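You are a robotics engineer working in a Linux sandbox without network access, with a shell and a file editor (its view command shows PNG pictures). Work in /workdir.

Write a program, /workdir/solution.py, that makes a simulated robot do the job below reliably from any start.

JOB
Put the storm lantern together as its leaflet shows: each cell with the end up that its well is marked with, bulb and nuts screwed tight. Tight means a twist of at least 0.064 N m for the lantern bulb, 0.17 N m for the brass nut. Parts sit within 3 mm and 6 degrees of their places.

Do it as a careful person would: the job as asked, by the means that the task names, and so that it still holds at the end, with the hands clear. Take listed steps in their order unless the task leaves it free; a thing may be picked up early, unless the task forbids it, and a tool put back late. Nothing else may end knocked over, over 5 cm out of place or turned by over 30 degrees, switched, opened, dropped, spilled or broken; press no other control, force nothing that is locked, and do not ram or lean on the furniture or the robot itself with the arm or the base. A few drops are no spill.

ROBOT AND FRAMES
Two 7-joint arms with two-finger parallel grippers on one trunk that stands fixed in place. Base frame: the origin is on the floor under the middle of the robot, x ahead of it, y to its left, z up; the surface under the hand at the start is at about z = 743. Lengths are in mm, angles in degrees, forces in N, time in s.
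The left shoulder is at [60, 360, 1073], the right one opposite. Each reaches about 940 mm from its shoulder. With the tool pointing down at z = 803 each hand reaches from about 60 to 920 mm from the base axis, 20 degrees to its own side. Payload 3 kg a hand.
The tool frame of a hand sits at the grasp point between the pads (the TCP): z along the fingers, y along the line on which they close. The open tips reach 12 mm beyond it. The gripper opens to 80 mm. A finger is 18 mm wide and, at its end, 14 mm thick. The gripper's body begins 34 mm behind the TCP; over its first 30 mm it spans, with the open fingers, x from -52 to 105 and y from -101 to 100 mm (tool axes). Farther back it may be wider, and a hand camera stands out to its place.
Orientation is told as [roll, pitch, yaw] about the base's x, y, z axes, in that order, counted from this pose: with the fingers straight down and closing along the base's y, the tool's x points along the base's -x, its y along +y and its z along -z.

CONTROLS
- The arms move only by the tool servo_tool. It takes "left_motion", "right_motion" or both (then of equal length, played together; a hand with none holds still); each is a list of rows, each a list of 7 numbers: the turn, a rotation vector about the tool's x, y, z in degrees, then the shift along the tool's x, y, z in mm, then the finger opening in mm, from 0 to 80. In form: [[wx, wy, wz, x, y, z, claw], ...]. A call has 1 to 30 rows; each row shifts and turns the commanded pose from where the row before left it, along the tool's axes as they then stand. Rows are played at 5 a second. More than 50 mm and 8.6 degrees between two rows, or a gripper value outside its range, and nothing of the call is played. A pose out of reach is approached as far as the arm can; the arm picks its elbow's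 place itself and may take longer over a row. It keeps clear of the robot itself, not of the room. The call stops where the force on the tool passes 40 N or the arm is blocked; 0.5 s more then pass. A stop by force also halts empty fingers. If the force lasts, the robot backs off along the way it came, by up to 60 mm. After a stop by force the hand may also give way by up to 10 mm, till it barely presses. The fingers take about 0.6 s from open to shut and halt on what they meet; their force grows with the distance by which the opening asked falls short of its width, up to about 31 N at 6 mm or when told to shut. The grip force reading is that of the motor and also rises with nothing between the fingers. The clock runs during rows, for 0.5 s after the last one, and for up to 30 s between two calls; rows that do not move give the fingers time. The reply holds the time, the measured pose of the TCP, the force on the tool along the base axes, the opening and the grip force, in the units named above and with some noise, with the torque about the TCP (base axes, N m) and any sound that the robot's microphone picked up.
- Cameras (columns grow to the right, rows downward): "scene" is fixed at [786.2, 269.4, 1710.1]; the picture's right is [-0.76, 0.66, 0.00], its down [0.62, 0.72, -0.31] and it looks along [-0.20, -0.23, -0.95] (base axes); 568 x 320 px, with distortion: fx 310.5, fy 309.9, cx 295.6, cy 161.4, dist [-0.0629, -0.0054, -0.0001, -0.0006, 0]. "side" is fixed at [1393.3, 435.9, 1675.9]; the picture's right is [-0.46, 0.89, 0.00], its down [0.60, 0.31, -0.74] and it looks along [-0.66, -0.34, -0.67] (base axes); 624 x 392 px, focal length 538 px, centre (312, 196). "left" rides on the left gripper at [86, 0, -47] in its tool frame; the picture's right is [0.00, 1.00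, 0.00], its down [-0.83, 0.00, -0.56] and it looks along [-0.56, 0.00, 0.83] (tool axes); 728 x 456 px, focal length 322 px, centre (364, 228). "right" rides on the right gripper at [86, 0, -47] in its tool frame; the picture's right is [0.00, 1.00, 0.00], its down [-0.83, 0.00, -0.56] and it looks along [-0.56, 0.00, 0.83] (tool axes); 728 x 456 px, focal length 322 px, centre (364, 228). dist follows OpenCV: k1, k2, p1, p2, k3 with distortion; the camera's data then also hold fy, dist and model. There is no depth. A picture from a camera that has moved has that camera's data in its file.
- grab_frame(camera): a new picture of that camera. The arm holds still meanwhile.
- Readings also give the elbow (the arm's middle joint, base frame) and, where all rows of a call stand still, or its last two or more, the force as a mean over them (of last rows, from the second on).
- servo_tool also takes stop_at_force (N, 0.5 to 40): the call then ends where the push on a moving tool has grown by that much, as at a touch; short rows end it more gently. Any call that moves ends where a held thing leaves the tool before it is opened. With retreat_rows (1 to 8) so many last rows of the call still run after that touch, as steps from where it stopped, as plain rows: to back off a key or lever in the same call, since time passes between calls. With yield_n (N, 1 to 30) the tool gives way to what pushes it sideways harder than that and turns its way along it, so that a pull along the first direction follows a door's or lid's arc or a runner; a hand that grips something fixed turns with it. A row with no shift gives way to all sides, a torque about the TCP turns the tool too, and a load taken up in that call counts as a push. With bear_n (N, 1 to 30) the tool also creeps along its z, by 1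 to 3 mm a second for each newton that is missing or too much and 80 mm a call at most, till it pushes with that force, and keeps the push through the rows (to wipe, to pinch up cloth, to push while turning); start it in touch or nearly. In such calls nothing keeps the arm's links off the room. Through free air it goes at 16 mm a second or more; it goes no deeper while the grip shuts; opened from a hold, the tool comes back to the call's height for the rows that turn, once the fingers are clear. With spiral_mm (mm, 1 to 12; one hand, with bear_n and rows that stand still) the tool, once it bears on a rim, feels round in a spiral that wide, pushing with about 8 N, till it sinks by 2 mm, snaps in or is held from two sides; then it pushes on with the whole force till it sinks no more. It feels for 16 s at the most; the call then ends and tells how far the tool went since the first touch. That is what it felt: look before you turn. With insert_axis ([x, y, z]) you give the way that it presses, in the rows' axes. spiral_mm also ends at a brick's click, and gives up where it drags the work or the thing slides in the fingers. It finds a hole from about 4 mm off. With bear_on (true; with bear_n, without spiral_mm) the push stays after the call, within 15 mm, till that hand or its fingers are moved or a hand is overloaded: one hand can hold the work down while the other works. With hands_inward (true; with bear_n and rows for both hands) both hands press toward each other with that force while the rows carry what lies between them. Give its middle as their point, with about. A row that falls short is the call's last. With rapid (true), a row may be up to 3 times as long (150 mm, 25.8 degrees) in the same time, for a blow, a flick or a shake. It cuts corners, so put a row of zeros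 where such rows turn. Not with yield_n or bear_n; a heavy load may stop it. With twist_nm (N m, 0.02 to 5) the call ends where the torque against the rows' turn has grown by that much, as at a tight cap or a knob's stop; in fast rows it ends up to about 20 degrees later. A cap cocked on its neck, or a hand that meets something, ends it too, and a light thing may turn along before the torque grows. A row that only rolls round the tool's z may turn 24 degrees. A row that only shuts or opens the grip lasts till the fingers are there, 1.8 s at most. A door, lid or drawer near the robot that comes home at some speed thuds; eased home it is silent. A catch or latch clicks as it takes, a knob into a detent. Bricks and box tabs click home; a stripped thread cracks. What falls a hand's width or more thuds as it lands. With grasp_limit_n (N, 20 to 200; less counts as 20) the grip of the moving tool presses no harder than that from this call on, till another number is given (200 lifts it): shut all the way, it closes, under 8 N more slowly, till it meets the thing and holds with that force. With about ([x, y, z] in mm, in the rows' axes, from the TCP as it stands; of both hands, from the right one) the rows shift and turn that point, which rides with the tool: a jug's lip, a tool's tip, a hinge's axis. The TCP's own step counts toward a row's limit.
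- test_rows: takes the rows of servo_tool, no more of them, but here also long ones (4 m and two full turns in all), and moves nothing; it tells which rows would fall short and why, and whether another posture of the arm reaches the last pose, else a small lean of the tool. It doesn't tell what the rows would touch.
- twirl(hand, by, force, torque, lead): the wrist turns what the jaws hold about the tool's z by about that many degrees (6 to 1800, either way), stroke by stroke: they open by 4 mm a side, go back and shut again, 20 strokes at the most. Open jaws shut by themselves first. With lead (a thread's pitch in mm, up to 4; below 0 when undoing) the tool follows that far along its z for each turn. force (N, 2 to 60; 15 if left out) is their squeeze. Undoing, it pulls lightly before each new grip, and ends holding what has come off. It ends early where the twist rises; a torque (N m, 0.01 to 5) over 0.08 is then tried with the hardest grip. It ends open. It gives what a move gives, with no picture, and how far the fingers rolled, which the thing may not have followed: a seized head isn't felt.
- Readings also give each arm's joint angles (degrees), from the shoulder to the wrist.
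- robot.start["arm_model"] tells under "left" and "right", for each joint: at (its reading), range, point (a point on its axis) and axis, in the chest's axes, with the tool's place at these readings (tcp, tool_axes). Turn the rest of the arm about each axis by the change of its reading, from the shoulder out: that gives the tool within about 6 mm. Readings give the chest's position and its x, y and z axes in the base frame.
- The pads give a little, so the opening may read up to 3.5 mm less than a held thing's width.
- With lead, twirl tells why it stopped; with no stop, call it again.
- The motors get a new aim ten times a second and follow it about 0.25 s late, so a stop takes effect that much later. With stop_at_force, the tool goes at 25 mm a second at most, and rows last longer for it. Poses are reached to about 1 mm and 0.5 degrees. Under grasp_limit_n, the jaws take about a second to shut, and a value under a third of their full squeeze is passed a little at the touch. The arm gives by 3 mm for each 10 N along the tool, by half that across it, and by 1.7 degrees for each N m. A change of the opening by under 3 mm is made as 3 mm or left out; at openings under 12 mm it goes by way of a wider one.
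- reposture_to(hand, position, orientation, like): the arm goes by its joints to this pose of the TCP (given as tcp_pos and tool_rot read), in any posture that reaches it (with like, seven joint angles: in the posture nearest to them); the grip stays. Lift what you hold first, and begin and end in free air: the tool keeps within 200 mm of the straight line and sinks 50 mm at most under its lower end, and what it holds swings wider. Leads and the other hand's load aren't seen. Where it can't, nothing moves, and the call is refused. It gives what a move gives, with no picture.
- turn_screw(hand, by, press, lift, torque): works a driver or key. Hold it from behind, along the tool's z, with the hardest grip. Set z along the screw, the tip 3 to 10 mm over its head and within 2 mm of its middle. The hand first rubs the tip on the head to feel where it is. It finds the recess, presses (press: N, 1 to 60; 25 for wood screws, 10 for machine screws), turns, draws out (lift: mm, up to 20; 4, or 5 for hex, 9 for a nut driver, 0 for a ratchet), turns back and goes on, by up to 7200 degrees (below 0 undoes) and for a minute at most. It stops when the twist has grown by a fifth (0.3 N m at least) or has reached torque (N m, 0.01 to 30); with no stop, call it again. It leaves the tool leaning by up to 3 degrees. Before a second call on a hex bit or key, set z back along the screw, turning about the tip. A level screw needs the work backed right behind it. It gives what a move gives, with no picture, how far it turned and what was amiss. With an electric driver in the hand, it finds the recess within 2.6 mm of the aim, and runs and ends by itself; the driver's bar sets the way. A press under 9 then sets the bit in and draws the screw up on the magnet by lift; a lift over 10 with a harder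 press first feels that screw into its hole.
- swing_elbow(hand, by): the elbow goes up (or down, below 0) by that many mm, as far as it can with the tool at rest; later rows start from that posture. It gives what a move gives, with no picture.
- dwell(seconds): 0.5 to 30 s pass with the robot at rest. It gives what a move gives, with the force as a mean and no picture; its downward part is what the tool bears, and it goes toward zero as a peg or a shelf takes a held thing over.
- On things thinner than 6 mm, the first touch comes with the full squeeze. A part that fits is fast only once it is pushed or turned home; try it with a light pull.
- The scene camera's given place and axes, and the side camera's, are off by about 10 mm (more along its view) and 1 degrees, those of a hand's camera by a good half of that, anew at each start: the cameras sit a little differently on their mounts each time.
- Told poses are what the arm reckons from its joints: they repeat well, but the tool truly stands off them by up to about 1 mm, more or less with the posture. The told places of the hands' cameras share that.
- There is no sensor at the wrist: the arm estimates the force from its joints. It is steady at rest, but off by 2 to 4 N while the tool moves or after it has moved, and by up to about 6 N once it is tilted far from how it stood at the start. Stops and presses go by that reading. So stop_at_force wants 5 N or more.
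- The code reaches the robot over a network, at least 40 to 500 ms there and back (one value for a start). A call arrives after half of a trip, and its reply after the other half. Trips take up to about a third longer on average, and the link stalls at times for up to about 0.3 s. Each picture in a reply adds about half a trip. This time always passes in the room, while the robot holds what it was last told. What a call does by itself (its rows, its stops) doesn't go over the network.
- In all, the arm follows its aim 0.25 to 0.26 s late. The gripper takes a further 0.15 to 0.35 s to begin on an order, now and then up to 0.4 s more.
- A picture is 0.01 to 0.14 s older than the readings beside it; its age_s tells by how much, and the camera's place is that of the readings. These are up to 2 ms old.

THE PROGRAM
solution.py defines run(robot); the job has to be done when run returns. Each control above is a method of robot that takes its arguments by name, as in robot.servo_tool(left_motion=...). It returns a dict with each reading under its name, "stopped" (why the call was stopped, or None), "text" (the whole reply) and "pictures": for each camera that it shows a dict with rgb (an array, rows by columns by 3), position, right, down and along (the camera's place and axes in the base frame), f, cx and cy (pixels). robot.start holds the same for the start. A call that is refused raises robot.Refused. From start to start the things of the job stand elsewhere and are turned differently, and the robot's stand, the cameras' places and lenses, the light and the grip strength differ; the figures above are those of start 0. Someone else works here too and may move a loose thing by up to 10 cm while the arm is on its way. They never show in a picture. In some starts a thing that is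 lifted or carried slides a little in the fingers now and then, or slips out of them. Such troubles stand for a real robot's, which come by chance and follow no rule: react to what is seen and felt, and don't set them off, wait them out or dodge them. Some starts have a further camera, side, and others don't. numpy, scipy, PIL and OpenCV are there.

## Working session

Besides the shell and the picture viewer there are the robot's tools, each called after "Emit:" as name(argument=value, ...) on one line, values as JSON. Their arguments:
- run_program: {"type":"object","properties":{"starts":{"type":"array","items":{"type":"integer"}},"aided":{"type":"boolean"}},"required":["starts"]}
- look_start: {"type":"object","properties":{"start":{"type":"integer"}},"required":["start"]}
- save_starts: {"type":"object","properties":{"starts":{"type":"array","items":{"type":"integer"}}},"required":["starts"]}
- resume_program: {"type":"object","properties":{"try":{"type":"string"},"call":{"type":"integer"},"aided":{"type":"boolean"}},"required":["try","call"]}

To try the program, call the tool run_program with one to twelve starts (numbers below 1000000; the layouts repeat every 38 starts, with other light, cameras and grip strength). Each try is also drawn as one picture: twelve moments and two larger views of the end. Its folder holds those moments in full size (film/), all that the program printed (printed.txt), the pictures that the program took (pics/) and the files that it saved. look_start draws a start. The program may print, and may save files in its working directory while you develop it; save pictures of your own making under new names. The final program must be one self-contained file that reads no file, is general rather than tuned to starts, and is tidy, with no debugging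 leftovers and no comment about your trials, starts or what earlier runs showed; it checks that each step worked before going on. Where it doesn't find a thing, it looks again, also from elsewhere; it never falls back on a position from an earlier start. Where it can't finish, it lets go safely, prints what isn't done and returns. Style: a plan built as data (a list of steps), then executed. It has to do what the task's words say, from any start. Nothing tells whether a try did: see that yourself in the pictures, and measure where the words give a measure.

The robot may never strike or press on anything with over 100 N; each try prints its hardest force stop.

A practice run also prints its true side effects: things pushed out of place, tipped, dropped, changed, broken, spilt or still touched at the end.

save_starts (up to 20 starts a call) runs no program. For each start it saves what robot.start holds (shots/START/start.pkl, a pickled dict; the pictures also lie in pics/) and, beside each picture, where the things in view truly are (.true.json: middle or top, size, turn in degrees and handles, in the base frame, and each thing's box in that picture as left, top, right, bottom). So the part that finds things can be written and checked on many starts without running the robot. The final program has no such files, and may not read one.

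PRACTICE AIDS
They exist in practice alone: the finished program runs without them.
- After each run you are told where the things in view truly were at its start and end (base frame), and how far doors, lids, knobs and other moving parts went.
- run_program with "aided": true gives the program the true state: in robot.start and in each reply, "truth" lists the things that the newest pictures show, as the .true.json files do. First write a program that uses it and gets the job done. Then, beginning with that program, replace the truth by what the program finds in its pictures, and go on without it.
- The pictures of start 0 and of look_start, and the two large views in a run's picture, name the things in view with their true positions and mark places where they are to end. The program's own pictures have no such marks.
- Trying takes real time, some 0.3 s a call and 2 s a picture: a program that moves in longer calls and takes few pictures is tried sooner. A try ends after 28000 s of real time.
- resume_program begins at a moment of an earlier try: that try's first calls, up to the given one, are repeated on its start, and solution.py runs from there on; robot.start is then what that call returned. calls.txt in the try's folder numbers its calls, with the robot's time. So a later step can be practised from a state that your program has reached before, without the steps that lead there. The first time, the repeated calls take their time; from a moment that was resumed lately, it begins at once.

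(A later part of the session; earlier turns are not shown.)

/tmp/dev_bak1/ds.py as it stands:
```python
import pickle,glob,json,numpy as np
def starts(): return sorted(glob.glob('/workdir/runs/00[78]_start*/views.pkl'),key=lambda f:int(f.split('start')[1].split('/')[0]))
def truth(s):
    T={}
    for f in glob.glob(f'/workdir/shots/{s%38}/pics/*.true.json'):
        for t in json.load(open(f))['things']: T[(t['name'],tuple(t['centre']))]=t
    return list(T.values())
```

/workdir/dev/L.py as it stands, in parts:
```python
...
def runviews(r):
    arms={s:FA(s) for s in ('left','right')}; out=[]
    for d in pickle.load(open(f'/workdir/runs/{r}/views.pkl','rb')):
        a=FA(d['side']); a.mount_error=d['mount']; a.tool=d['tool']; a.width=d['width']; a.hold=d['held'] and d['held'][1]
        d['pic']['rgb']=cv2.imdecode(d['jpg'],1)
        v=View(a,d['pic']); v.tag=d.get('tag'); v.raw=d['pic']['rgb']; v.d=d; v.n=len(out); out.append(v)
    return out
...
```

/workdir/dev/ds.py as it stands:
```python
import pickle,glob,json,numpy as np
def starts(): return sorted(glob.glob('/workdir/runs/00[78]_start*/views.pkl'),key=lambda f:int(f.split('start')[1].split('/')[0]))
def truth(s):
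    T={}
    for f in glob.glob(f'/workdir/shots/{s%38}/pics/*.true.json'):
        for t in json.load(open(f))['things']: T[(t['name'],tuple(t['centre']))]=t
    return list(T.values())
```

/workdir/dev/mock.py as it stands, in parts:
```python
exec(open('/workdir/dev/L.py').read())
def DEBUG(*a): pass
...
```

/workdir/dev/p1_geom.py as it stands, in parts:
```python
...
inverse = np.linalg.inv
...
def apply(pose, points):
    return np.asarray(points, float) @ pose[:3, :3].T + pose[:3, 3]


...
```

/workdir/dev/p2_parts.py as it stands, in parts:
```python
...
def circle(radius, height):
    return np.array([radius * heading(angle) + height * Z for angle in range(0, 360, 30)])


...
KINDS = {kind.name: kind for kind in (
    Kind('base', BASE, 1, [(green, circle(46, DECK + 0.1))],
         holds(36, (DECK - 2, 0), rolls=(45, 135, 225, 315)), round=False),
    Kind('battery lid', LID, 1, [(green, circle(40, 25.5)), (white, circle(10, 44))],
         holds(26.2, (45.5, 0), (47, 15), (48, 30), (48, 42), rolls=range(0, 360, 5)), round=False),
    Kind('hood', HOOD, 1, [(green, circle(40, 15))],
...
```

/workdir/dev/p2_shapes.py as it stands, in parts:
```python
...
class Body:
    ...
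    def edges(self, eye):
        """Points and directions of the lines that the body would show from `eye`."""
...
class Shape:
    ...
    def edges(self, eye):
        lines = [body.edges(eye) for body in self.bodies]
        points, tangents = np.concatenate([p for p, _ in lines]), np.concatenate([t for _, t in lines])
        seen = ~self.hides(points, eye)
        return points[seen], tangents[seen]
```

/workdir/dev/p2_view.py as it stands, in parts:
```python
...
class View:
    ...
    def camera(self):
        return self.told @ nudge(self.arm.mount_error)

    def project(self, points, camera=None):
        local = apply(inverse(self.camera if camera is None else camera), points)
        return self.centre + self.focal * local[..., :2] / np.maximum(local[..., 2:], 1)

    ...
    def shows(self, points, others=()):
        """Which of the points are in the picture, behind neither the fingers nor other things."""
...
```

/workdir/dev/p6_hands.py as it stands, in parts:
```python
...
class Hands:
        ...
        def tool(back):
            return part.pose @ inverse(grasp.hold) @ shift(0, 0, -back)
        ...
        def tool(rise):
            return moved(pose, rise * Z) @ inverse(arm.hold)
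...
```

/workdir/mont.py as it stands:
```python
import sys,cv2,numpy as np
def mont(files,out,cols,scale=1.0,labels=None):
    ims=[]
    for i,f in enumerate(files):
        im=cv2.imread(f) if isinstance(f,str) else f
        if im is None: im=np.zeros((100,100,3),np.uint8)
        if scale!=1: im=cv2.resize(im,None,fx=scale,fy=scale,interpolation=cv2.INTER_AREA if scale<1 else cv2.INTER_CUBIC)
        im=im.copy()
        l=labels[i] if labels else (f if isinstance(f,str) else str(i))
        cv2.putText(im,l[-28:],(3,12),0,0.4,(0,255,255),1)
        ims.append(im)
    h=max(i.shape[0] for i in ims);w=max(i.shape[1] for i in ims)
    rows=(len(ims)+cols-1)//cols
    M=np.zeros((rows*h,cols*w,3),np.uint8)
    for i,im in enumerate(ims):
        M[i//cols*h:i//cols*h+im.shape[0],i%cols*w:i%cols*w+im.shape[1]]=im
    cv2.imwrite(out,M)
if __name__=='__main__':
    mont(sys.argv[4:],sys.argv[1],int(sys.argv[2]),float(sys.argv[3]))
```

```bash
cd /workdir/runs; for s in 0 1 3 11 12; do echo == $s; grep -E 'run on|True' 024_start$s/log.txt | cut -c1-120; sed -n '/screw the second nut/,$p' 024_start$s/log.txt | grep twirl | tail -9 | head -7| sed -E 's/.*False ([0-9.]+) .*\)?, \(. nut., (-?[0-9.]+), ([0-9.]+).*\(. nut., (-?[0-9.]+), ([0-9.]+).*/\1: \2 \4/' | tr '\n' '|'; echo; done; grep -E 'STEP' 024_start3/log.txt | cut -d' ' -f1,4-9
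```

```text
== 0
209 #33 route cell left [764.7 93.4 742.9|t0.4 y-0.0] 26.64 32.4 True False
294 #44 route cell left [792.0 154.9 742.6|t0.2 y-0.0] 27.2 32.4 True False
463 #70 route bulb left [415.3 62.0 757.2|t89.6 y12.0] 25.73 30.2 True False
549 #82 run on 8.68 [-1.5  0.5  5.9] None
686 #89 twirl 104 2.0 True 2.89 [-0.73 -0.46 49.2 ] [0.5 1.5 0.9] -102.0 []
701 #90 twirl 104 2.0 True 2.9 [-2.00e-02  1.60e-01  4.81e+01] [-1.6  0.7  0.4] -101.0 []
841 #112 run on 8.0 [-3.2  1.6  0.9] None
844 #112 run on 5.09 [-4.9  2.1  3.8] None
1083 #122 run on 12.1 [-2.6  2.5  0.5] None
1085 #122 run on 5.9 [-3.3  1.5  3.5] None
5.69: -68.0 96.0|6.04: 164.0 96.0|6.4: 117.0 96.0|6.76: 115.0 96.0|7.11: 113.0 95.0|7.47: 110.0 93.0|7.82: 109.0 93.0|
== 1
201 #33 route cell left [740.5 64.8 744.3|t0.4 y0.0] 26.16 32.4 True False
277 #44 route cell left [817.9 154.0 743.7|t0.3 y0.0] 28.17 32.4 True False
445 #70 route bulb right [397.4 32.0 758.1|t89.6 y132.0] 19.79 30.2 True False
508 #80 run on 8.1 [-1.6  1.   4.1] None
642 #87 twirl 104 2.0 True 2.89 [ 0.37 -0.12 48.88] [-0.4  0.2  0. ] 4.8 []
656 #88 twirl 104 2.0 True 2.9 [ 0.27 -0.12 48.88] [-0.4  0.   0.8] 6.1 []
779 #110 run on 5.44 [ 1.2 -0.3  3.6] None
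1038 #126 run on 6.72 [-1.2  4.7  5.8] None
5.69: -85.0 104.0|6.04: -85.0 -18.0|6.4: -85.0 -48.0|6.76: -85.0 -51.0|7.11: -86.0 -53.0|7.47: -86.0 -54.0|7.82: -86.0 -56.0|
== 3
247 #39 route cell right [784.0 0.8 742.1|t0.4 y-0.0] 29.39 32.4 True False
340 #50 route cell left [783.2 84.0 743.1|t0.2 y0.0] 27.91 32.4 True False
500 #76 route bulb right [427.4 107.5 757.5|t89.8 y-132.0] 31.51 30.2 True False
568 #86 run on 8.16 [-1.6 -0.2  5.2] None
705 #93 twirl 104 3.0 True 2.9 [-8.700e-01  1.000e-02  4.894e+01] [ 0.6 -0.6  2.2] 91.6 []
719 #94 twirl 104 3.0 True 2.91 [-0.07 -0.4  48.04] [-0.5  0.1  0.3] 93.9 []
835 #116 run on 4.93 [3.2 1.1 0.1] None
1076 #126 run on 5.79 [2.6 1.  1.6] None
5.69: 32.0 104.0|6.04: 32.0 -24.0|6.4: 32.0 -80.0|6.76: 32.0 -82.0|7.11: 30.0 -85.0|7.47: 29.0 -87.0|7.82: 29.0 -89.0|
== 11
225 #33 route cell left [801.9 17.7 742.8|t0.5 y0.0] 30.4 32.4 True False
325 #44 route cell right [868.0 -108.5 742.9|t0.2 y-0.0] 9.05 32.4 False True
356 #48 route cell left [700.0 -10.0 743.0|t0.0 y30.0] 28.65 32.4 True False
536 #74 route bulb left [432.3 54.8 757.6|t88.7 y-72.0] 6.79 57.5 False True
576 #78 route bulb right [635.1 24.4 758.1|t90.0 y60.0] 21.99 30.2 True False
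591 #79 route bulb right [637.7 28.2 758.4|t89.9 y20.6] 22.03 30.2 True False
651 #89 run on 7.98 [-0.7  0.1  5.4] None
794 #96 twirl 104 2.0 True 2.89 [-0.25 -0.44 49.42] [-0.8  0.   1.3] 72.6 []
809 #97 twirl 104 2.0 True 2.9 [ 0.35  0.29 49.12] [0.5 0.3 2. ] 72.3 []

== 12
197 #33 route cell left [784.2 175.9 741.6|t8.3 y-0.0] 27.36 32.4 True False
274 #44 route cell right [839.3 -16.5 743.2|t0.5 y0.0] 32.41 32.4 True False
461 #70 route bulb left [562.5 107.7 758.5|t90.3 y12.0] 19.64 30.2 True False
534 #80 run on 8.87 [-1.2 -1.3  4.7] None
673 #87 twirl 104 2.0 True 2.89 [-0.61  0.39 47.81] [0.3 0.2 0.8] -104.2 []
688 #88 twirl 104 2.0 True 2.9 [-0.36  0.64 48.11] [ 0.4 -0.2  0. ] -103.5 []
802 #110 run on 4.98 [1.8 2.  5.6] None
1044 #120 run on 6.17 [-4.9  1.5  5.2] None
5.69: -68.0 -106.0|6.04: -68.0 126.0|6.4: -68.0 76.0|6.76: -68.0 74.0|7.11: -68.0 72.0|7.47: -69.0 69.0|7.82: -70.0 67.0|
95 put in a cell with its
192 press that cell home k1 call
200 put in a cell with its
238 press that cell home k3 call
247 put in a cell with its
331 press that cell home k5 call
340 put in a cell with its
409 press that cell home k7 call
419 put on the battery lid k8
464 put on the reflector cone k9
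500 set the bulb in its socket
569 screw the bulb tight k11 call
721 put on the globe k12 call
760 put on the hood k13 call
806 set the first nut on its
836 run the first nut down k15
1038 set the second nut on its
1078 screw the second nut tight k17
```

```bash
cd /workdir/runs; sed -n '/put on the reflector/,$p' 024_start10/log.txt | cut -c1-250 | grep -v short
```

```text
472 #63 STEP put on the reflector cone k9 call 247
472 #63 route reflector cone left [644.1 166.0 761.2|t180.0 y180.0] 28.11 44 True False
483 #63 went left [-10, 22, 30, 111, -14, 51, 73]
483 #64 pick look reflector cone [644.3 166.1 761.1|t180.0 y-180.0] 0.58
486 #65 pick look reflector cone [644.1 165.6 760.6|t180.0 y-180.0] 0.45
491 #65 closed reflector cone 42.7 34.2 [-0.3  0.6  0.1]
493 #66 regard reflector cone [-0.3  -0.06 -0.31] [ 0.08 -1.04  0.  ] 0.2
493 #66 regard reflector cone [-2.42  1.29  8.41] [  1.14 -10.47   0.19] 0.34
493 #66 TROUBLE it does not show how the reflector cone sits in the fingers @ regard:1422 < pick:1406 < fetch:1483 < enter:1581 < put_in:1630 < attempt:1778
506 #66 went left [-56, 56, 90, 122, 42, 55, -81]
506 #67 regard reflector cone [-0.53  0.07 -0.1 ] [ 0.04 -0.29 -0.  ] 0.15
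506 #67 regard reflector cone [-2.01  0.77  7.66] [  0.64 -12.62   0.13] 0.44
513 #68 pass [ 0. -0.  1.] [-0.19 -0.14  0.97] 0.31
515 #69 pass [ 0.01 -0.02  1.  ] [-1.55 -0.38  0.84] 0.31
519 #69 TROUBLE the right hand cannot get at the reflector cone @ pass_on:1444 < fetch:1486 < enter:1581 < put_in:1630 < attempt:1778
524 #69 wound right [ 76.  -72.4 -57.3 164.4  20.    8.6  43.9]
529 #69 unwound [-2.400e+01 -4.250e+01  4.000e-01  1.394e+02  1.000e-01  8.310e+01
 -2.370e+01] [359.2 -490.2 1190.3|t179.9 y-180.0]
529 #69 wound left [-56.   56.2  90.3 122.3  41.6  55.  -80.5]
535 #69 unwound [-23.8 -42.6   0.2 139.5   0.2  82.9 -23.7] [359.7 490.0 1190.4|t179.9 y179.9]
540 #69 went left [25, -8, -2, 134, 93, 64, -124]
540 #70 regard reflector cone [-0.04  0.05  0.41] [ 0.12 -0.31  0.06] 0.44
547 #71 pass [ 0.01 -0.    1.  ] [-1.27 -2.51 -0.82] 0.32
549 #72 pass [ 0.01 -0.    1.  ] [ 1.28  1.2  -0.45] 0.29
552 #72 TROUBLE the right hand cannot get at the reflector cone @ pass_on:1444 < fetch:1486 < enter:1581 < put_in:1630 < attempt:1778
563 #72 went left [25, -9, -2, 135, 93, 63, -124]
563 #73 regard reflector cone [0.04 0.12 0.15] [ 0.1  -0.15  0.05] 0.38
570 #74 pass [ 0.   -0.01  1.  ] [-0.06 -0.53 -0.85] 0.34
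572 #75 pass [-0.   -0.01  1.  ] [ 1.87  1.78 -0.99] 0.34
574 #75 TROUBLE the right hand cannot get at the reflector cone @ pass_on:1444 < fetch:1486 < enter:1581 < put_in:1630 < attempt:1778
590 #75 went left [25, -6, 15, 146, -7, 27, -150]
593 #76 regard reflector cone [ 0.12 -0.19 -0.35] [ 0.04 -0.06  0.03] 0.39
593 #76 CALL 314 servo_tool stopped in row 2 (left hand): the force on the tool passed its limit at 210 N (the readings are from after the stop); the commanded pose is now the measured one []
595 #76 TROUBLE the left arm stopped in row 2 (left hand): the force on the tool passed its limit at 210 N (the readings are from after the stop); the commanded pose is now the measured one @ move:813 < put_down:1461 < retire:1515 < attempt:1778
605 #76 went left [18, -6, 22, 146, -5, 27, -152]
609 #77 regard reflector cone [ 0.05 -0.03 -0.26] [-0.09  0.14 -0.04] 0.4
609 #77 CALL 325 servo_tool stopped in row 2 (left hand): the force on the tool passed its limit at 153 N (the readings are from after the stop); the commanded pose is now the measured one []
611 #77 TROUBLE the left arm stopped in row 2 (left hand): the force on the tool passed its limit at 153 N (the readings are from after the stop); the commanded pose is now the measured one @ move:813 < put_down:1461 < retire:1515 < attempt:1778
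620 #77 went left [17, -6, 23, 146, -5, 27, -151]
622 #78 regard reflector cone [-0.34  0.08  0.02] [0.09 1.92 0.05] 0.18
622 #78 regard reflector cone [0.48 0.14 2.24] [-2.2   2.91 -1.19] 0.35
622 #78 TROUBLE it does not show how the reflector cone sits in the fingers @ regard:1422 < put_down:1460 < retire:1515 < attempt:1778
624 #78 CALL 334 servo_tool stopped in row 7 (left hand): the held thing left the tool; the commanded pose is now the measured one ['heard: thud']
626 #78 TROUBLE the left arm stopped in row 7 (left hand): the held thing left the tool; the commanded pose is now the measured one @ withdraw:1381 < back_off:1503 < recover:1507 < attempt:1777
```

```bash
cd /workdir/runs; sed -n '/k0 call/,$p' 024_start2/log.txt | cut -c1-200 | grep -vE 'short|wound|regard' | sed -n '1,14p;30,46p;75,200p'; echo; sed -n '/set the bulb/,$p' 024_start13/log.txt | cut -c1-200 | grep -vE 'short|wound'
```

```text
87 #19 STEP put in a cell with its plus end up k0 call 51
87 #19 route cell left [610.0 156.9 743.5|t0.0 y0.0] 11.02 32.4 False False
113 #19 went left [24, 15, -4, 118, 1, 47, 50]
113 #20 pick look cell [609.3 156.9 743.8|t0.4 y0.0] 0.89
115 #21 pick look cell [609.0 156.7 745.0|t0.3 y-0.0] 0.48
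119 #21 closed cell 0.0 20.2 [-0.8  2.1 -2.1]
121 #21 TROUBLE the fingers shut to 49 mm on the cell @ close_on:1370 < pick:1404 < fetch:1483 < enter:1581 < put_in:1630 < attempt:1778
124 #21 route cell left [609.0 156.7 745.0|t0.3 y-0.0] 11.07 32.4 False False
128 #21 went left [24, 15, -4, 118, 1, 47, 50]
128 #22 not confirmed cell [609.0 156.7 745.0|t0.3 y-0.0] [607.0 156.4 745.0|t2.0 y0.0] 0.04
128 #22 pick look cell [609.0 156.7 745.0|t0.3 y-0.0] 0.04
134 #22 went left [14, 45, 2, 56, 7, 108, 16]
137 #23 went left [13, 26, 1, 87, 7, 96, 14]
138 #24 went left [18, 31, 4, 80, 9, 98, 20]
chest position: [-0.1, -0.1, 1073.1]
chest axes: [[1.0, 0.0, 0.0001], [0.0, 1.0, 0.0001], [-0.0001, -0.0001, 1.0]] -0.44 [-12.7   3.9 -40.2]
191 #31 down 9 None 4.66 [-1.8  1.6 -1.6]
193 #31 STEP press that cell home k1 call 98
200 #31 press 0.44 [-3.6  5.9 19. ]
201 #32 TROUBLE the lantern does not show where it stood @ sight_lantern:1062 < inspect:1621 < press_home:1652 < attempt:1778
215 #32 went right [-3, 2, 38, 137, -2, 42, 62]
215 #33 TROUBLE the lantern does not show where it stood @ sight_lantern:1062 < approach:1547 < reach:1568 < press_home:1642 < attempt:1778
220 #33 went right [-3, 2, 38, 136, -2, 42, 62]
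220 #34 lantern [ 5.63 -1.16 -0.14] [494.0 -60.7 742.9|t0.1 y162.3] 0.29 11
221 #35 lantern [ 0.5   0.53 -0.54] [493.3 -61.1 742.3|t0.1 y162.0] 0.3 11
223 #36 lantern [ 0.08  0.04 -0.09] [493.2 -61.1 742.2|t0.1 y162.0] 0.29 11
234 #36 press 1.47 [ 2.7  0.8 -0.5]
236 #37 lantern [1.58 3.31 0.18] [490.7 -63.7 742.4|t0.1 y159.4] 0.36 11
236 #37 inspect cell 0.45 -1.13 0.47
236 #37 STEP put in a cell with its plus end up k2 call 126
236 #37 route cell left [662.2 183.3 742.9|t0.2 y-0.0] 11.0 32.4 False False
325 #50 pass [ 0.01 -0.    1.  ] [0.18 0.4  0.35] 0.78
329 #50 closed cell 32.5 25.6 [ 2.8 -0.2 -1.3]
341 #51 went right [44, 2, -6, 128, 1, 50, 10]
341 #52 lantern [-0.52  0.73  1.09] [488.7 -62.7 743.1|t0.0 y154.3] 0.85 11
344 #53 lantern [-0.35  0.13  0.31] [489.0 -63.0 743.4|t0.1 y154.4] 0.84 4
346 #54 lantern [ 0.05 -0.01 -0.08] [488.9 -63.0 743.3|t0.1 y154.5] 0.82 4
349 #54 down 34 stopped in row 8 (right hand): 38.68 [0.4 0.1 0.6]
352 #54 down 10 None 9.38 [1.9 0.3 0.6]
353 #54 down 6 None 5.78 [ 1.9  0.4 -0.7]
355 #54 STEP press that cell home k5 call 195
361 #54 press -0.42 [-1.5 -3.1 17.1]
363 #55 lantern [-0.03  0.21  0.3 ] [488.9 -63.2 743.6|t0.0 y154.4] 0.82 4
363 #55 inspect cell 0.68 0.96 0.67
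363 #55 STEP put in a cell with its minus end up k6 call 201
363 #55 route cell left [850.6 45.4 743.4|t0.7 y0.0] 30.49 32.4 True False
377 #55 went left [13, 41, 11, 87, -25, 24, -155]
377 #56 pick look cell [850.5 45.3 743.7|t0.7 y-0.0] 0.92
379 #57 pick look cell [849.8 46.2 743.0|t1.4 y0.0] 0.73
383 #57 closed cell 32.8 25.4 [-1.4 -1.9  0.6]
393 #58 went left [-12, -14, 32, 132, 78, 64, -112]
401 #60 pass [0.01 0.   1.  ] [ 0.18 -1.15  0.82] 0.73
403 #61 pass [ 0.02 -0.    1.  ] [0.52 0.48 0.01] 0.71
407 #61 closed cell 32.5 26.3 [ 1.4 -0.9 -1.9]
421 #62 CALL 235 servo_tool stopped in row 10 (right hand): the held thing left the tool; the commanded pose is now the measured one ['heard: thud']
424 #62 TROUBLE the right arm stopped in row 10 (right hand): the held thing left the tool; the commanded pose is now the measured one @ move:813 < travel:934 < go:958 < approach:1546 < enter:1586 < p
430 #62 went right [-10, -2, 9, 125, -1, 87, -2]
433 #63 went right [-7, -13, 10, 137, 3, 86, 1]
436 #64 went right [-12, -13, 6, 137, -2, 86, -7]
436 #65 search cell 170 [('[431.0 -318.0 757.6|t90.5 y60.0]', 0.8134667560042221)]
436 #65 route cell right [431.0 -318.0 757.6|t90.5 y60.0] 84.56 32.4 True False
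443 #65 CALL 245 servo_tool stopped in row 2 (right hand): the force on the tool passed its limit at 48 N (the readings are from after the stop); the commanded pose is now the measured one []
444 #65 TROUBLE the right arm stopped in row 2 (right hand): the force on the tool passed its limit at 48 N (the readings are from after the stop); the commanded pose is now the measured one @ move:81
447 #65 route cell right [431.0 -318.0 757.6|t90.5 y60.0] 84.56 32.4 True False
447 #65 CALL 248 servo_tool stopped in row 4 (right hand): the force on the tool passed its limit at 85 N (the readings are from after the stop); the commanded pose is now the measured one []
449 #65 TROUBLE the right arm stopped in row 4 (right hand): the force on the tool passed its limit at 85 N (the readings are from after the stop); the commanded pose is now the measured one @ move:81
452 #65 route cell right [431.0 -318.0 757.6|t90.5 y60.0] 84.56 32.4 True False
452 #65 CALL 251 servo_tool stopped in row 4 (right hand): the force on the tool passed its limit at 96 N (the readings are from after the stop); the commanded pose is now the measured one []
454 #65 TROUBLE the right arm stopped in row 4 (right hand): the force on the tool passed its limit at 96 N (the readings are from after the stop); the commanded pose is now the measured one @ move:81

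456 #70 STEP set the bulb in its socket k10 call 267
456 #70 route bulb left [545.2 -15.0 757.5|t90.3 y24.0] 2.47 57.5 False True
469 #70 went left [52, 17, -13, 116, 5, 48, -35]
469 #71 pick look bulb [544.8 -14.5 757.8|t90.4 y21.9] 0.87
471 #72 pick look bulb [544.9 -14.5 757.8|t90.2 y24.3] 0.85
476 #72 closed bulb 57.6 31.0 [ 0.5 -1.2  0.4]
478 #73 regard bulb [ 0.3  -0.94 -0.25] [-0.32  0.04 -1.03] 0.86
482 #73 went left [50, 13, -7, 120, 3, 47, -50]
484 #74 regard bulb [-0.87 -0.12  0.26] [ 0.42 -0.11 -0.07] 0.82
484 #74 CALL 283 servo_tool stopped in row 2 (left hand): the force on the tool passed its limit at 40 N (the readings are from after the stop); the commanded pose is now the measured one []
485 #74 TROUBLE the left arm stopped in row 2 (left hand): the force on the tool passed its limit at 40 N (the readings are from after the stop); the commanded pose is now the measured one @ move:813 
492 #74 went left [60, 13, -17, 121, 5, 47, 38]
495 #75 regard bulb [ 0.35 -0.06 -0.14] [ 0.08 -0.    1.27] 0.78
502 #75 route bulb left [480.0 -1.2 758.1|t90.0 y-180.0] 19.82 30.2 True False
507 #75 went left [48, 12, -6, 122, 2, 46, -49]
507 #76 pick look bulb [480.3 -2.3 758.9|t92.3 y102.5] 0.55
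509 #77 pick look bulb [480.3 -2.4 758.8|t92.5 y102.2] 0.5
514 #77 closed bulb 29.1 31.0 [ 0.  -1.3  0.7]
515 #78 regard bulb [ 0.95  0.3  -0.04] [ 0.03 -0.12  0.36] 0.29
515 #78 regard bulb [ 2.39  0.44 -0.89] [ 0.02 -2.8   2.76] 0.6
517 #78 TROUBLE the bulb cannot be passed on as it is held @ pass_on:1429 < fetch:1486 < enter:1581 < start_thread:1656 < attempt:1778
522 #78 went left [51, 13, -8, 120, 0, 49, -44]
524 #79 regard bulb [ 0.07  0.03 -0.07] [ 0.01 -0.13 -0.13] 0.6
530 #79 route bulb left [480.0 -1.2 758.1|t90.0 y-180.0] 19.82 30.2 True False
533 #79 went left [49, 12, -6, 122, 2, 46, -49]
533 #80 pick look bulb [479.1 -3.4 758.2|t90.4 y139.5] 0.88
536 #81 pick look bulb [479.2 -3.6 757.2|t90.4 y141.0] 0.75
538 #81 TROUBLE the fingers met something on their way to the bulb @ pick:1403 < fetch:1483 < enter:1581 < start_thread:1656 < attempt:1778
541 #81 route bulb left [479.2 -3.6 757.2|t90.4 y141.0] 19.9 30.2 True False
543 #81 went left [49, 13, -6, 122, 2, 46, -48]
543 #82 pick look bulb [479.2 -3.5 757.3|t90.3 y149.1] 0.83
546 #83 pick look bulb [479.3 -3.5 757.6|t90.5 y133.9] 0.78
548 #83 TROUBLE the fingers met something on their way to the bulb @ pick:1403 < fetch:1483 < enter:1581 < start_thread:1656 < attempt:1778
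```

View /workdir/runs/024_start2/film.png

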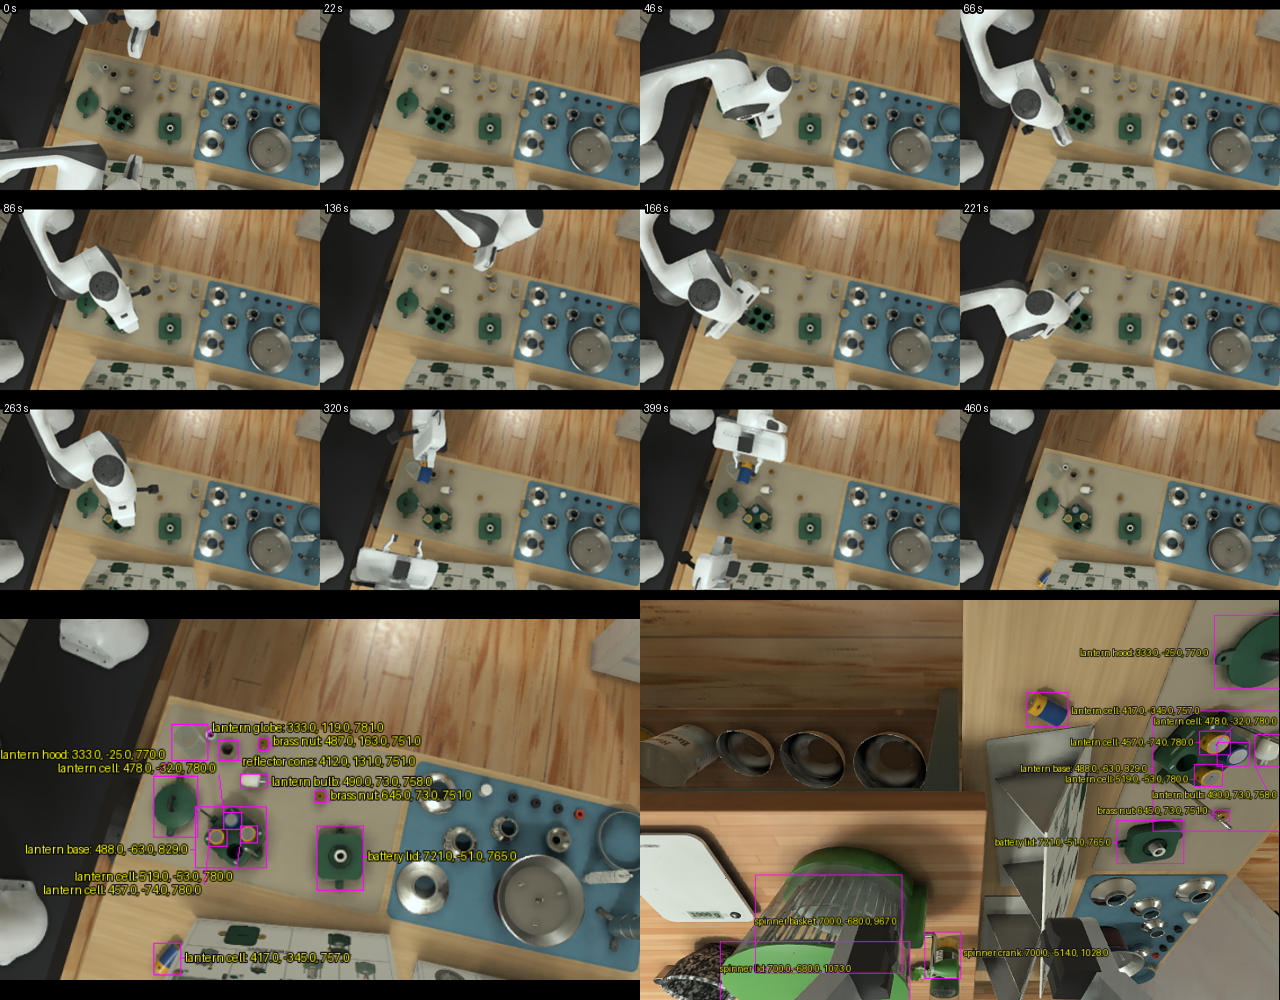

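```bash
cd /workdir/runs; sed -n '/k0 call/,/k1 call/p' 024_start2/log.txt | tail -32 | cut -c1-200 | grep -vE 'short|wound|went|^(left|right|chest pos)' | tail -16; for f in 022_*/printed.txt 024_*/log.txt; do awk -v f=$f '/ closed /{c=$0} /STEP/{st=$0} /CALL.*left the tool/{split(c,a," "); print f, "t="$1, "closed at "a[1], a[4], a[5], $6,$7,$8,$9, $NF} /TROUBLE.*(left the tool|left the fingers|how the)/{n=split($0,b,"@"); print "      ", substr(b[2],1,90)}' $f; done
```

```text
138 #25 search cell 170 [('[662.2 183.3 742.9|t0.2 y-0.0]', 0.8805300758786008)]
138 #25 route cell left [691.1 130.5 743.5|t0.4 y0.0] 11.43 32.4 False False
150 #26 pick look cell [690.9 130.4 743.9|t0.4 y0.0] 0.88
152 #27 pick look cell [691.2 130.3 743.6|t0.2 y0.0] 0.86
156 #27 closed cell 32.5 26.1 [-1.  -0.2 -0.1]
158 #28 regard cell [0.78 0.07 0.63] [-0.26  0.58  0.02] 0.5
166 #29 lantern [-0.14 -0.14  0.1 ] [499.1 -63.0 743.5|t0.1 y163.3] 0.9 4
169 #30 regard cell [0.4  0.19 0.86] [-0.   -0.99  0.07] 0.67
169 #30 lantern [-0.    0.43  0.04] [499.0 -63.5 743.5|t0.0 y163.4] 0.86 4
170 #31 regard cell [-0.09 -0.04  0.1 ] [ 0.02  0.07 -0.01] 0.63
170 #31 lantern [-0.07 -0.04 -0.19] [499.0 -63.4 743.4|t0.0 y163.4] 0.85 4
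173 #31 down 34 stopped in row 6 (left hand):  39.77 [ 0.4  0.8 -2.6]
189 #31 spiral 9.4, -5.4, 83.5, -17.5]
chest axes: [[1.0, 0.0, 0.0001], [0.0, 1.0, 0.0001], [-0.0001, -0.0001, 1.0]] -0.44 [-12.7   3.9 -40.2]
191 #31 down 9 None 4.66 [-1.8  1.6 -1.6]
193 #31 STEP press that cell home k1 call 98
022_start1/printed.txt t=155 closed at 155 cell 32.3 stopped in row 4 []
022_start12/printed.txt t=113 closed at 113 cell 32.5 stopped in row 4 []
022_start2/printed.txt t=401 closed at 366 battery lid stopped in row 6 thud']
022_start3/printed.txt t=373 closed at 373 battery lid stopped in row 2 []
022_start4/printed.txt t=282 closed at 281 cell 32.5 stopped in row 6 thud']
022_start5/printed.txt t=211 closed at 211 cell 32.8 stopped in row 4 []
024_start1/log.txt t=997 closed at 993 brass nut stopped in row 6 thud']
        move:813 < travel:934 < go:958 < approach:1546 < enter:1586 < start_thread:1656 < attempt
        regard:1422 < pick:1406 < fetch:1483 < enter:1581 < put_in:1630 < attempt:1778
        regard:1422 < put_down:1460 < retire:1515 < attempt:1778
024_start10/log.txt t=624 closed at 491 reflector cone stopped in row 7 thud']
        withdraw:1381 < back_off:1503 < recover:1507 < attempt:1777
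024_start2/log.txt t=421 closed at 407 cell 32.5 stopped in row 10 thud']
        move:813 < travel:934 < go:958 < approach:1546 < enter:1586 < put_in:1630 < attempt:1778
024_start3/log.txt t=141 closed at 136 cell 32.6 stopped in row 14 thud']
        move:813 < travel:934 < go:958 < approach:1546 < enter:1586 < put_in:1630 < attempt:1778
024_start4/log.txt t=127 closed at 123 cell 32.5 stopped in row 8 thud']
        move:813 < travel:934 < go:958 < approach:1546 < enter:1586 < put_in:1630 < attempt:1778
024_start6/log.txt t=318 closed at 314 cell 32.3 stopped (right hand): the thud']
        reposture:848 < park:948 < go:955 < approach:1546 < enter:1586 < put_in:1630 < attempt:17
```

```bash
cd /workdir/runs; for f in 024_*/log.txt; do awk -v f=$f '/STEP/{st=$4" "$5" "$6" "$7" "$8" "$9} / down /{ if (first!=st NR0) {} ; s=$0; sub(/stopped in row [0-9]+ \([a-z]+ hand\): */,"STOP ",s); split(s,a," "); line=line " | " a[4] ":" a[5] " " a[6] } /chest axes/{line=line " SPIRAL " $(NF-2) $(NF-1) $NF} /STEP/{ if (line!="") print substr(f,10,2), prev, line; line=""; prev=st}' $f; done | sed -e 's/put in a cell with its//; s/None //g' | grep -E 'STOP|SPIRAL' | cut -c1-170; grep -h inspect 024_*/log.txt | grep -v cell | cut -d' ' -f4- | sort | tr '\n' ';'
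```

```text
0/   | 34:STOP 37.94 | 13:11.84 | 9:9.94
0/ set the bulb in its socket  | 5.3:STOP 8.98
0/ put on the hood k13 call  | 15:14.29 | 4:4.09 | -6:STOP 0.59
0/ set the first nut on its  | 10.5:STOP 14.69 | run:the first
0/ set the second nut on its  | 10.5:STOP 15.8
1/   | 34:STOP 37.26 | 10:9.76 | 6:6.26
1/ put on the battery lid k8  | 117.0:116.27 | 4:3.37 | -6:STOP 0.17
1/ put on the reflector cone k9  | 11:STOP 18.46 SPIRAL [0.0,0.0,1.0]] | 6:5.96
1/ put on the globe k12 call  | 10:10.18 | 4:3.68 | -6:STOP 0.48
1/ put on the hood k13 call  | 15:14.82 | 4:4.02 | -6:STOP 1.01
10 put on the battery lid k8  | 117.0:116.78 | 4:3.58 | -6:STOP 0.18
11   | 34:STOP 38.09 | 22:22.59 | 18:17.79
11 put on the globe k12 call  | 10:9.73 | 4:4.43 | -6:STOP 0.93
12   | 34:STOP 38.32 | 10:11.12 | 6:6.02
12   | 34:STOP 38.57 | 10:9.07 | 6:6.17
12 put on the battery lid k8  | 117.0:117.25 | 4:4.45 | -6:STOP 0.25
12 set the bulb in its socket  | 5.3:STOP 9.37
12 put on the hood k13 call  | 15:14.39 | 4:3.89 | -6:STOP 0.59
13   | 34:STOP 38.59 | 10:STOP 38.29 | 6:5.69
2/   | 34:STOP 39.77 SPIRAL [-12.73.9-40.2] | 9:4.66
2/   | 34:STOP 43.34 SPIRAL [0.0,0.0,1.0]] | 6:5.67
2/   | 34:STOP 38.68 | 10:9.38 | 6:5.78
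3/   | 34:STOP 38.35 | 13:STOP 38.25 | 9:7.65
3/ put on the battery lid k8  | 117.0:116.4 | 4:3.0 | -6:STOP 0.4
3/ set the bulb in its socket  | 5.3:STOP 8.56
3/ put on the hood k13 call  | 15:14.31 | 4:4.02 | -6:STOP 0.71
4/ put on the battery lid k8  | 117.0:116.17 | 4:3.27 | -6:STOP 0.27
6/   | 34:STOP 37.19 | 10:10.59 | 6:5.79
7/   | 34:STOP 38.0 | 10:STOP 36.5 | 6:5.9
7/   | 34:33.59 | 13:STOP 32.79 | 9:stopped in | 34:33.52 | 25:25.32 | 21:21.02
battery lid 0.71 0.18 1.0;battery lid 0.72 0.32 1.0;battery lid 0.75 0.53 1.0;battery lid 0.75 0.7 1.0;battery lid 0.76 0.04 1.0;battery lid 0.77 0.39 1.0;battery lid 0.79 -0.13 1.0;battery lid 0.82 0.27 0.88;brass nut 0.66 -0.65 1.0;brass nut 0.67 0.71 0.79;brass nut 0.7 -0.3 1.0;brass nut 0.7 0.51 0.89;bulb 0.89 0.48 0.78;bulb 0.89 2.39 1.0;bulb 0.91 0.86 0.89;bulb 0.93 2.54 1.0;bulb 0.97 0.69 1.0;globe 0.55 -1.18 1.0;globe 0.69 1.23 1.0;globe 0.72 0.74 1.0;globe 0.77 0.86 1.0;globe 0.85 0.79 1.0;hood 0.83 -0.01 1.0;hood 0.83 -0.03 1.0;hood 0.85 0.03 1.0;hood 0.87 -0.14 1.0;reflector cone 0.69 1.42 0.17;reflector cone 0.75 0.95 0.17;reflector cone 0.76 1.57 0.25;reflector cone 0.77 1.01 0.25;reflector cone 0.81 1.67 0.0;reflector cone 0.82 0.62 0.5;reflector cone 0.84 1.52 0.17;the lantern does not show where it stood @ sight_lantern:1062 < inspect:1621 < press_home:1652 < attempt:1778;
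```

```bash
cd /workdir/dev; grep -h ' survey' ../runs/024_start*/log.txt | sed 's/.*\] \[(/(/' | cut -c1-260; cat > /tmp/v2.py <<'E'
exec(open('/workdir/dev/L.py').read())
V=runviews(sys.argv[1]); ims=[]
for n in map(int,sys.argv[2:]):
    v=V[n]; im=(255*(v.raw[...,::-1]/255.)**.8).astype(np.uint8).copy()
    things=[(KINDS[k].shape,p) for k,p,_ in v.d['parts']]
    if v.d['held']: things.append((KINDS[v.d['held'][0]].shape,v.tool@v.d['held'][1]))
    for sh,po in things:
        p,_=sh.edges(apply(inverse(po),v.camera[:3,3])); Q=apply(po,p); Q=Q[v.shows(Q)]
        for q in v.project(Q)[::2]: cv2.circle(im,tuple((q*16).round().astype(int)),9,(0,0,255),-1,cv2.LINE_AA,4)
    cv2.putText(im,str(n),(5,20),0,.7,(255,255,0),2); ims.append(im)
if len(ims)%2: ims.append(ims[0]*0)
cv2.imwrite('/tmp/a.png',np.vstack([np.hstack(ims[i:i+2]) for i in range(0,len(ims),2)]))
E
python3 /tmp/v2.py 024_start13 71 74 76 81
```

```text
(' lid', 0.7), ('hood', 0.74), ('lobe', 0.76), ('cell', 0.9), ('cell', 0.89), ('cell', 0.85), ('cell', 0.83), ('bulb', 0.84), ('cone', 0.9), (' nut', 0.85), (' nut', 0.78), ('tand', 0.88)]
(' lid', 0.81), ('hood', 0.8), ('lobe', 0.76), ('cell', 0.86), ('cell', 0.86), ('cell', 0.86), ('cell', 0.83), ('bulb', 0.87), ('cone', 0.81), (' nut', 0.78), (' nut', 0.78), ('tand', 0.89)]
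(' lid', 0.84), ('hood', 0.89), ('lobe', 0.53), ('cell', 0.81), ('cell', 0.79), ('cell', 0.79), ('cell', 0.75), ('bulb', 0.81), ('cone', 0.66), (' nut', 0.83), (' nut', 0.8), ('tand', 0.82)]
(' lid', 0.79), ('hood', 0.79), ('lobe', 0.56), ('cell', 0.87), ('cell', 0.82), ('cell', 0.82), ('cell', 0.81), ('bulb', 0.78), ('cone', 0.68), (' nut', 0.78), (' nut', 0.76), ('tand', 0.88)]
(' lid', 0.81), ('hood', 0.82), ('lobe', 0.58), ('cell', 0.91), ('cell', 0.87), ('cell', 0.87), ('cell', 0.86), ('bulb', 0.82), ('cone', 0.84), (' nut', 0.9), (' nut', 0.89), ('tand', 0.9)]
(' lid', 0.76), ('hood', 0.84), ('lobe', 0.57), ('cell', 0.88), ('cell', 0.88), ('cell', 0.87), ('cell', 0.87), ('bulb', 0.87), ('cone', 0.83), (' nut', 0.82), (' nut', 0.79), ('tand', 0.91)]
(' lid', 0.82), ('hood', 0.87), ('lobe', 0.79), ('cell', 0.9), ('cell', 0.89), ('cell', 0.88), ('cell', 0.87), ('bulb', 0.9), ('cone', 0.78), (' nut', 0.9), (' nut', 0.82), ('tand', 0.91)]
(' lid', 0.82), ('hood', 0.79), ('lobe', 0.62), ('cell', 0.9), ('cell', 0.87), ('cell', 0.86), ('cell', 0.81), ('bulb', 0.82), ('cone', 0.84), (' nut', 0.88), (' nut', 0.83), ('tand', 0.93)]
(' lid', 0.84), ('hood', 0.86), ('lobe', 0.65), ('cell', 0.9), ('cell', 0.87), ('cell', 0.85), ('cell', 0.85), ('bulb', 0.85), ('cone', 0.8), (' nut', 0.84), (' nut', 0.82), ('tand', 0.89)]
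(' lid', 0.82), ('hood', 0.79), ('lobe', 0.72), ('cell', 0.9), ('cell', 0.89), ('cell', 0.89), ('cell', 0.86), ('bulb', 0.86), ('cone', 0.79), (' nut', 0.86), (' nut', 0.86), ('tand', 0.92)]
(' lid', 0.79), ('hood', 0.79), ('lobe', 0.68), ('cell', 0.88), ('cell', 0.88), ('cell', 0.84), ('cell', 0.77), ('bulb', 0.84), ('cone', 0.8), (' nut', 0.87), (' nut', 0.78), ('tand', 0.86)]
(' lid', 0.78), ('hood', 0.86), ('lobe', 0.61), ('cell', 0.88), ('cell', 0.88), ('cell', 0.86), ('cell', 0.83), ('bulb', 0.88), ('cone', 0.83), (' nut', 0.85), (' nut', 0.83), ('tand', 0.91)]
```

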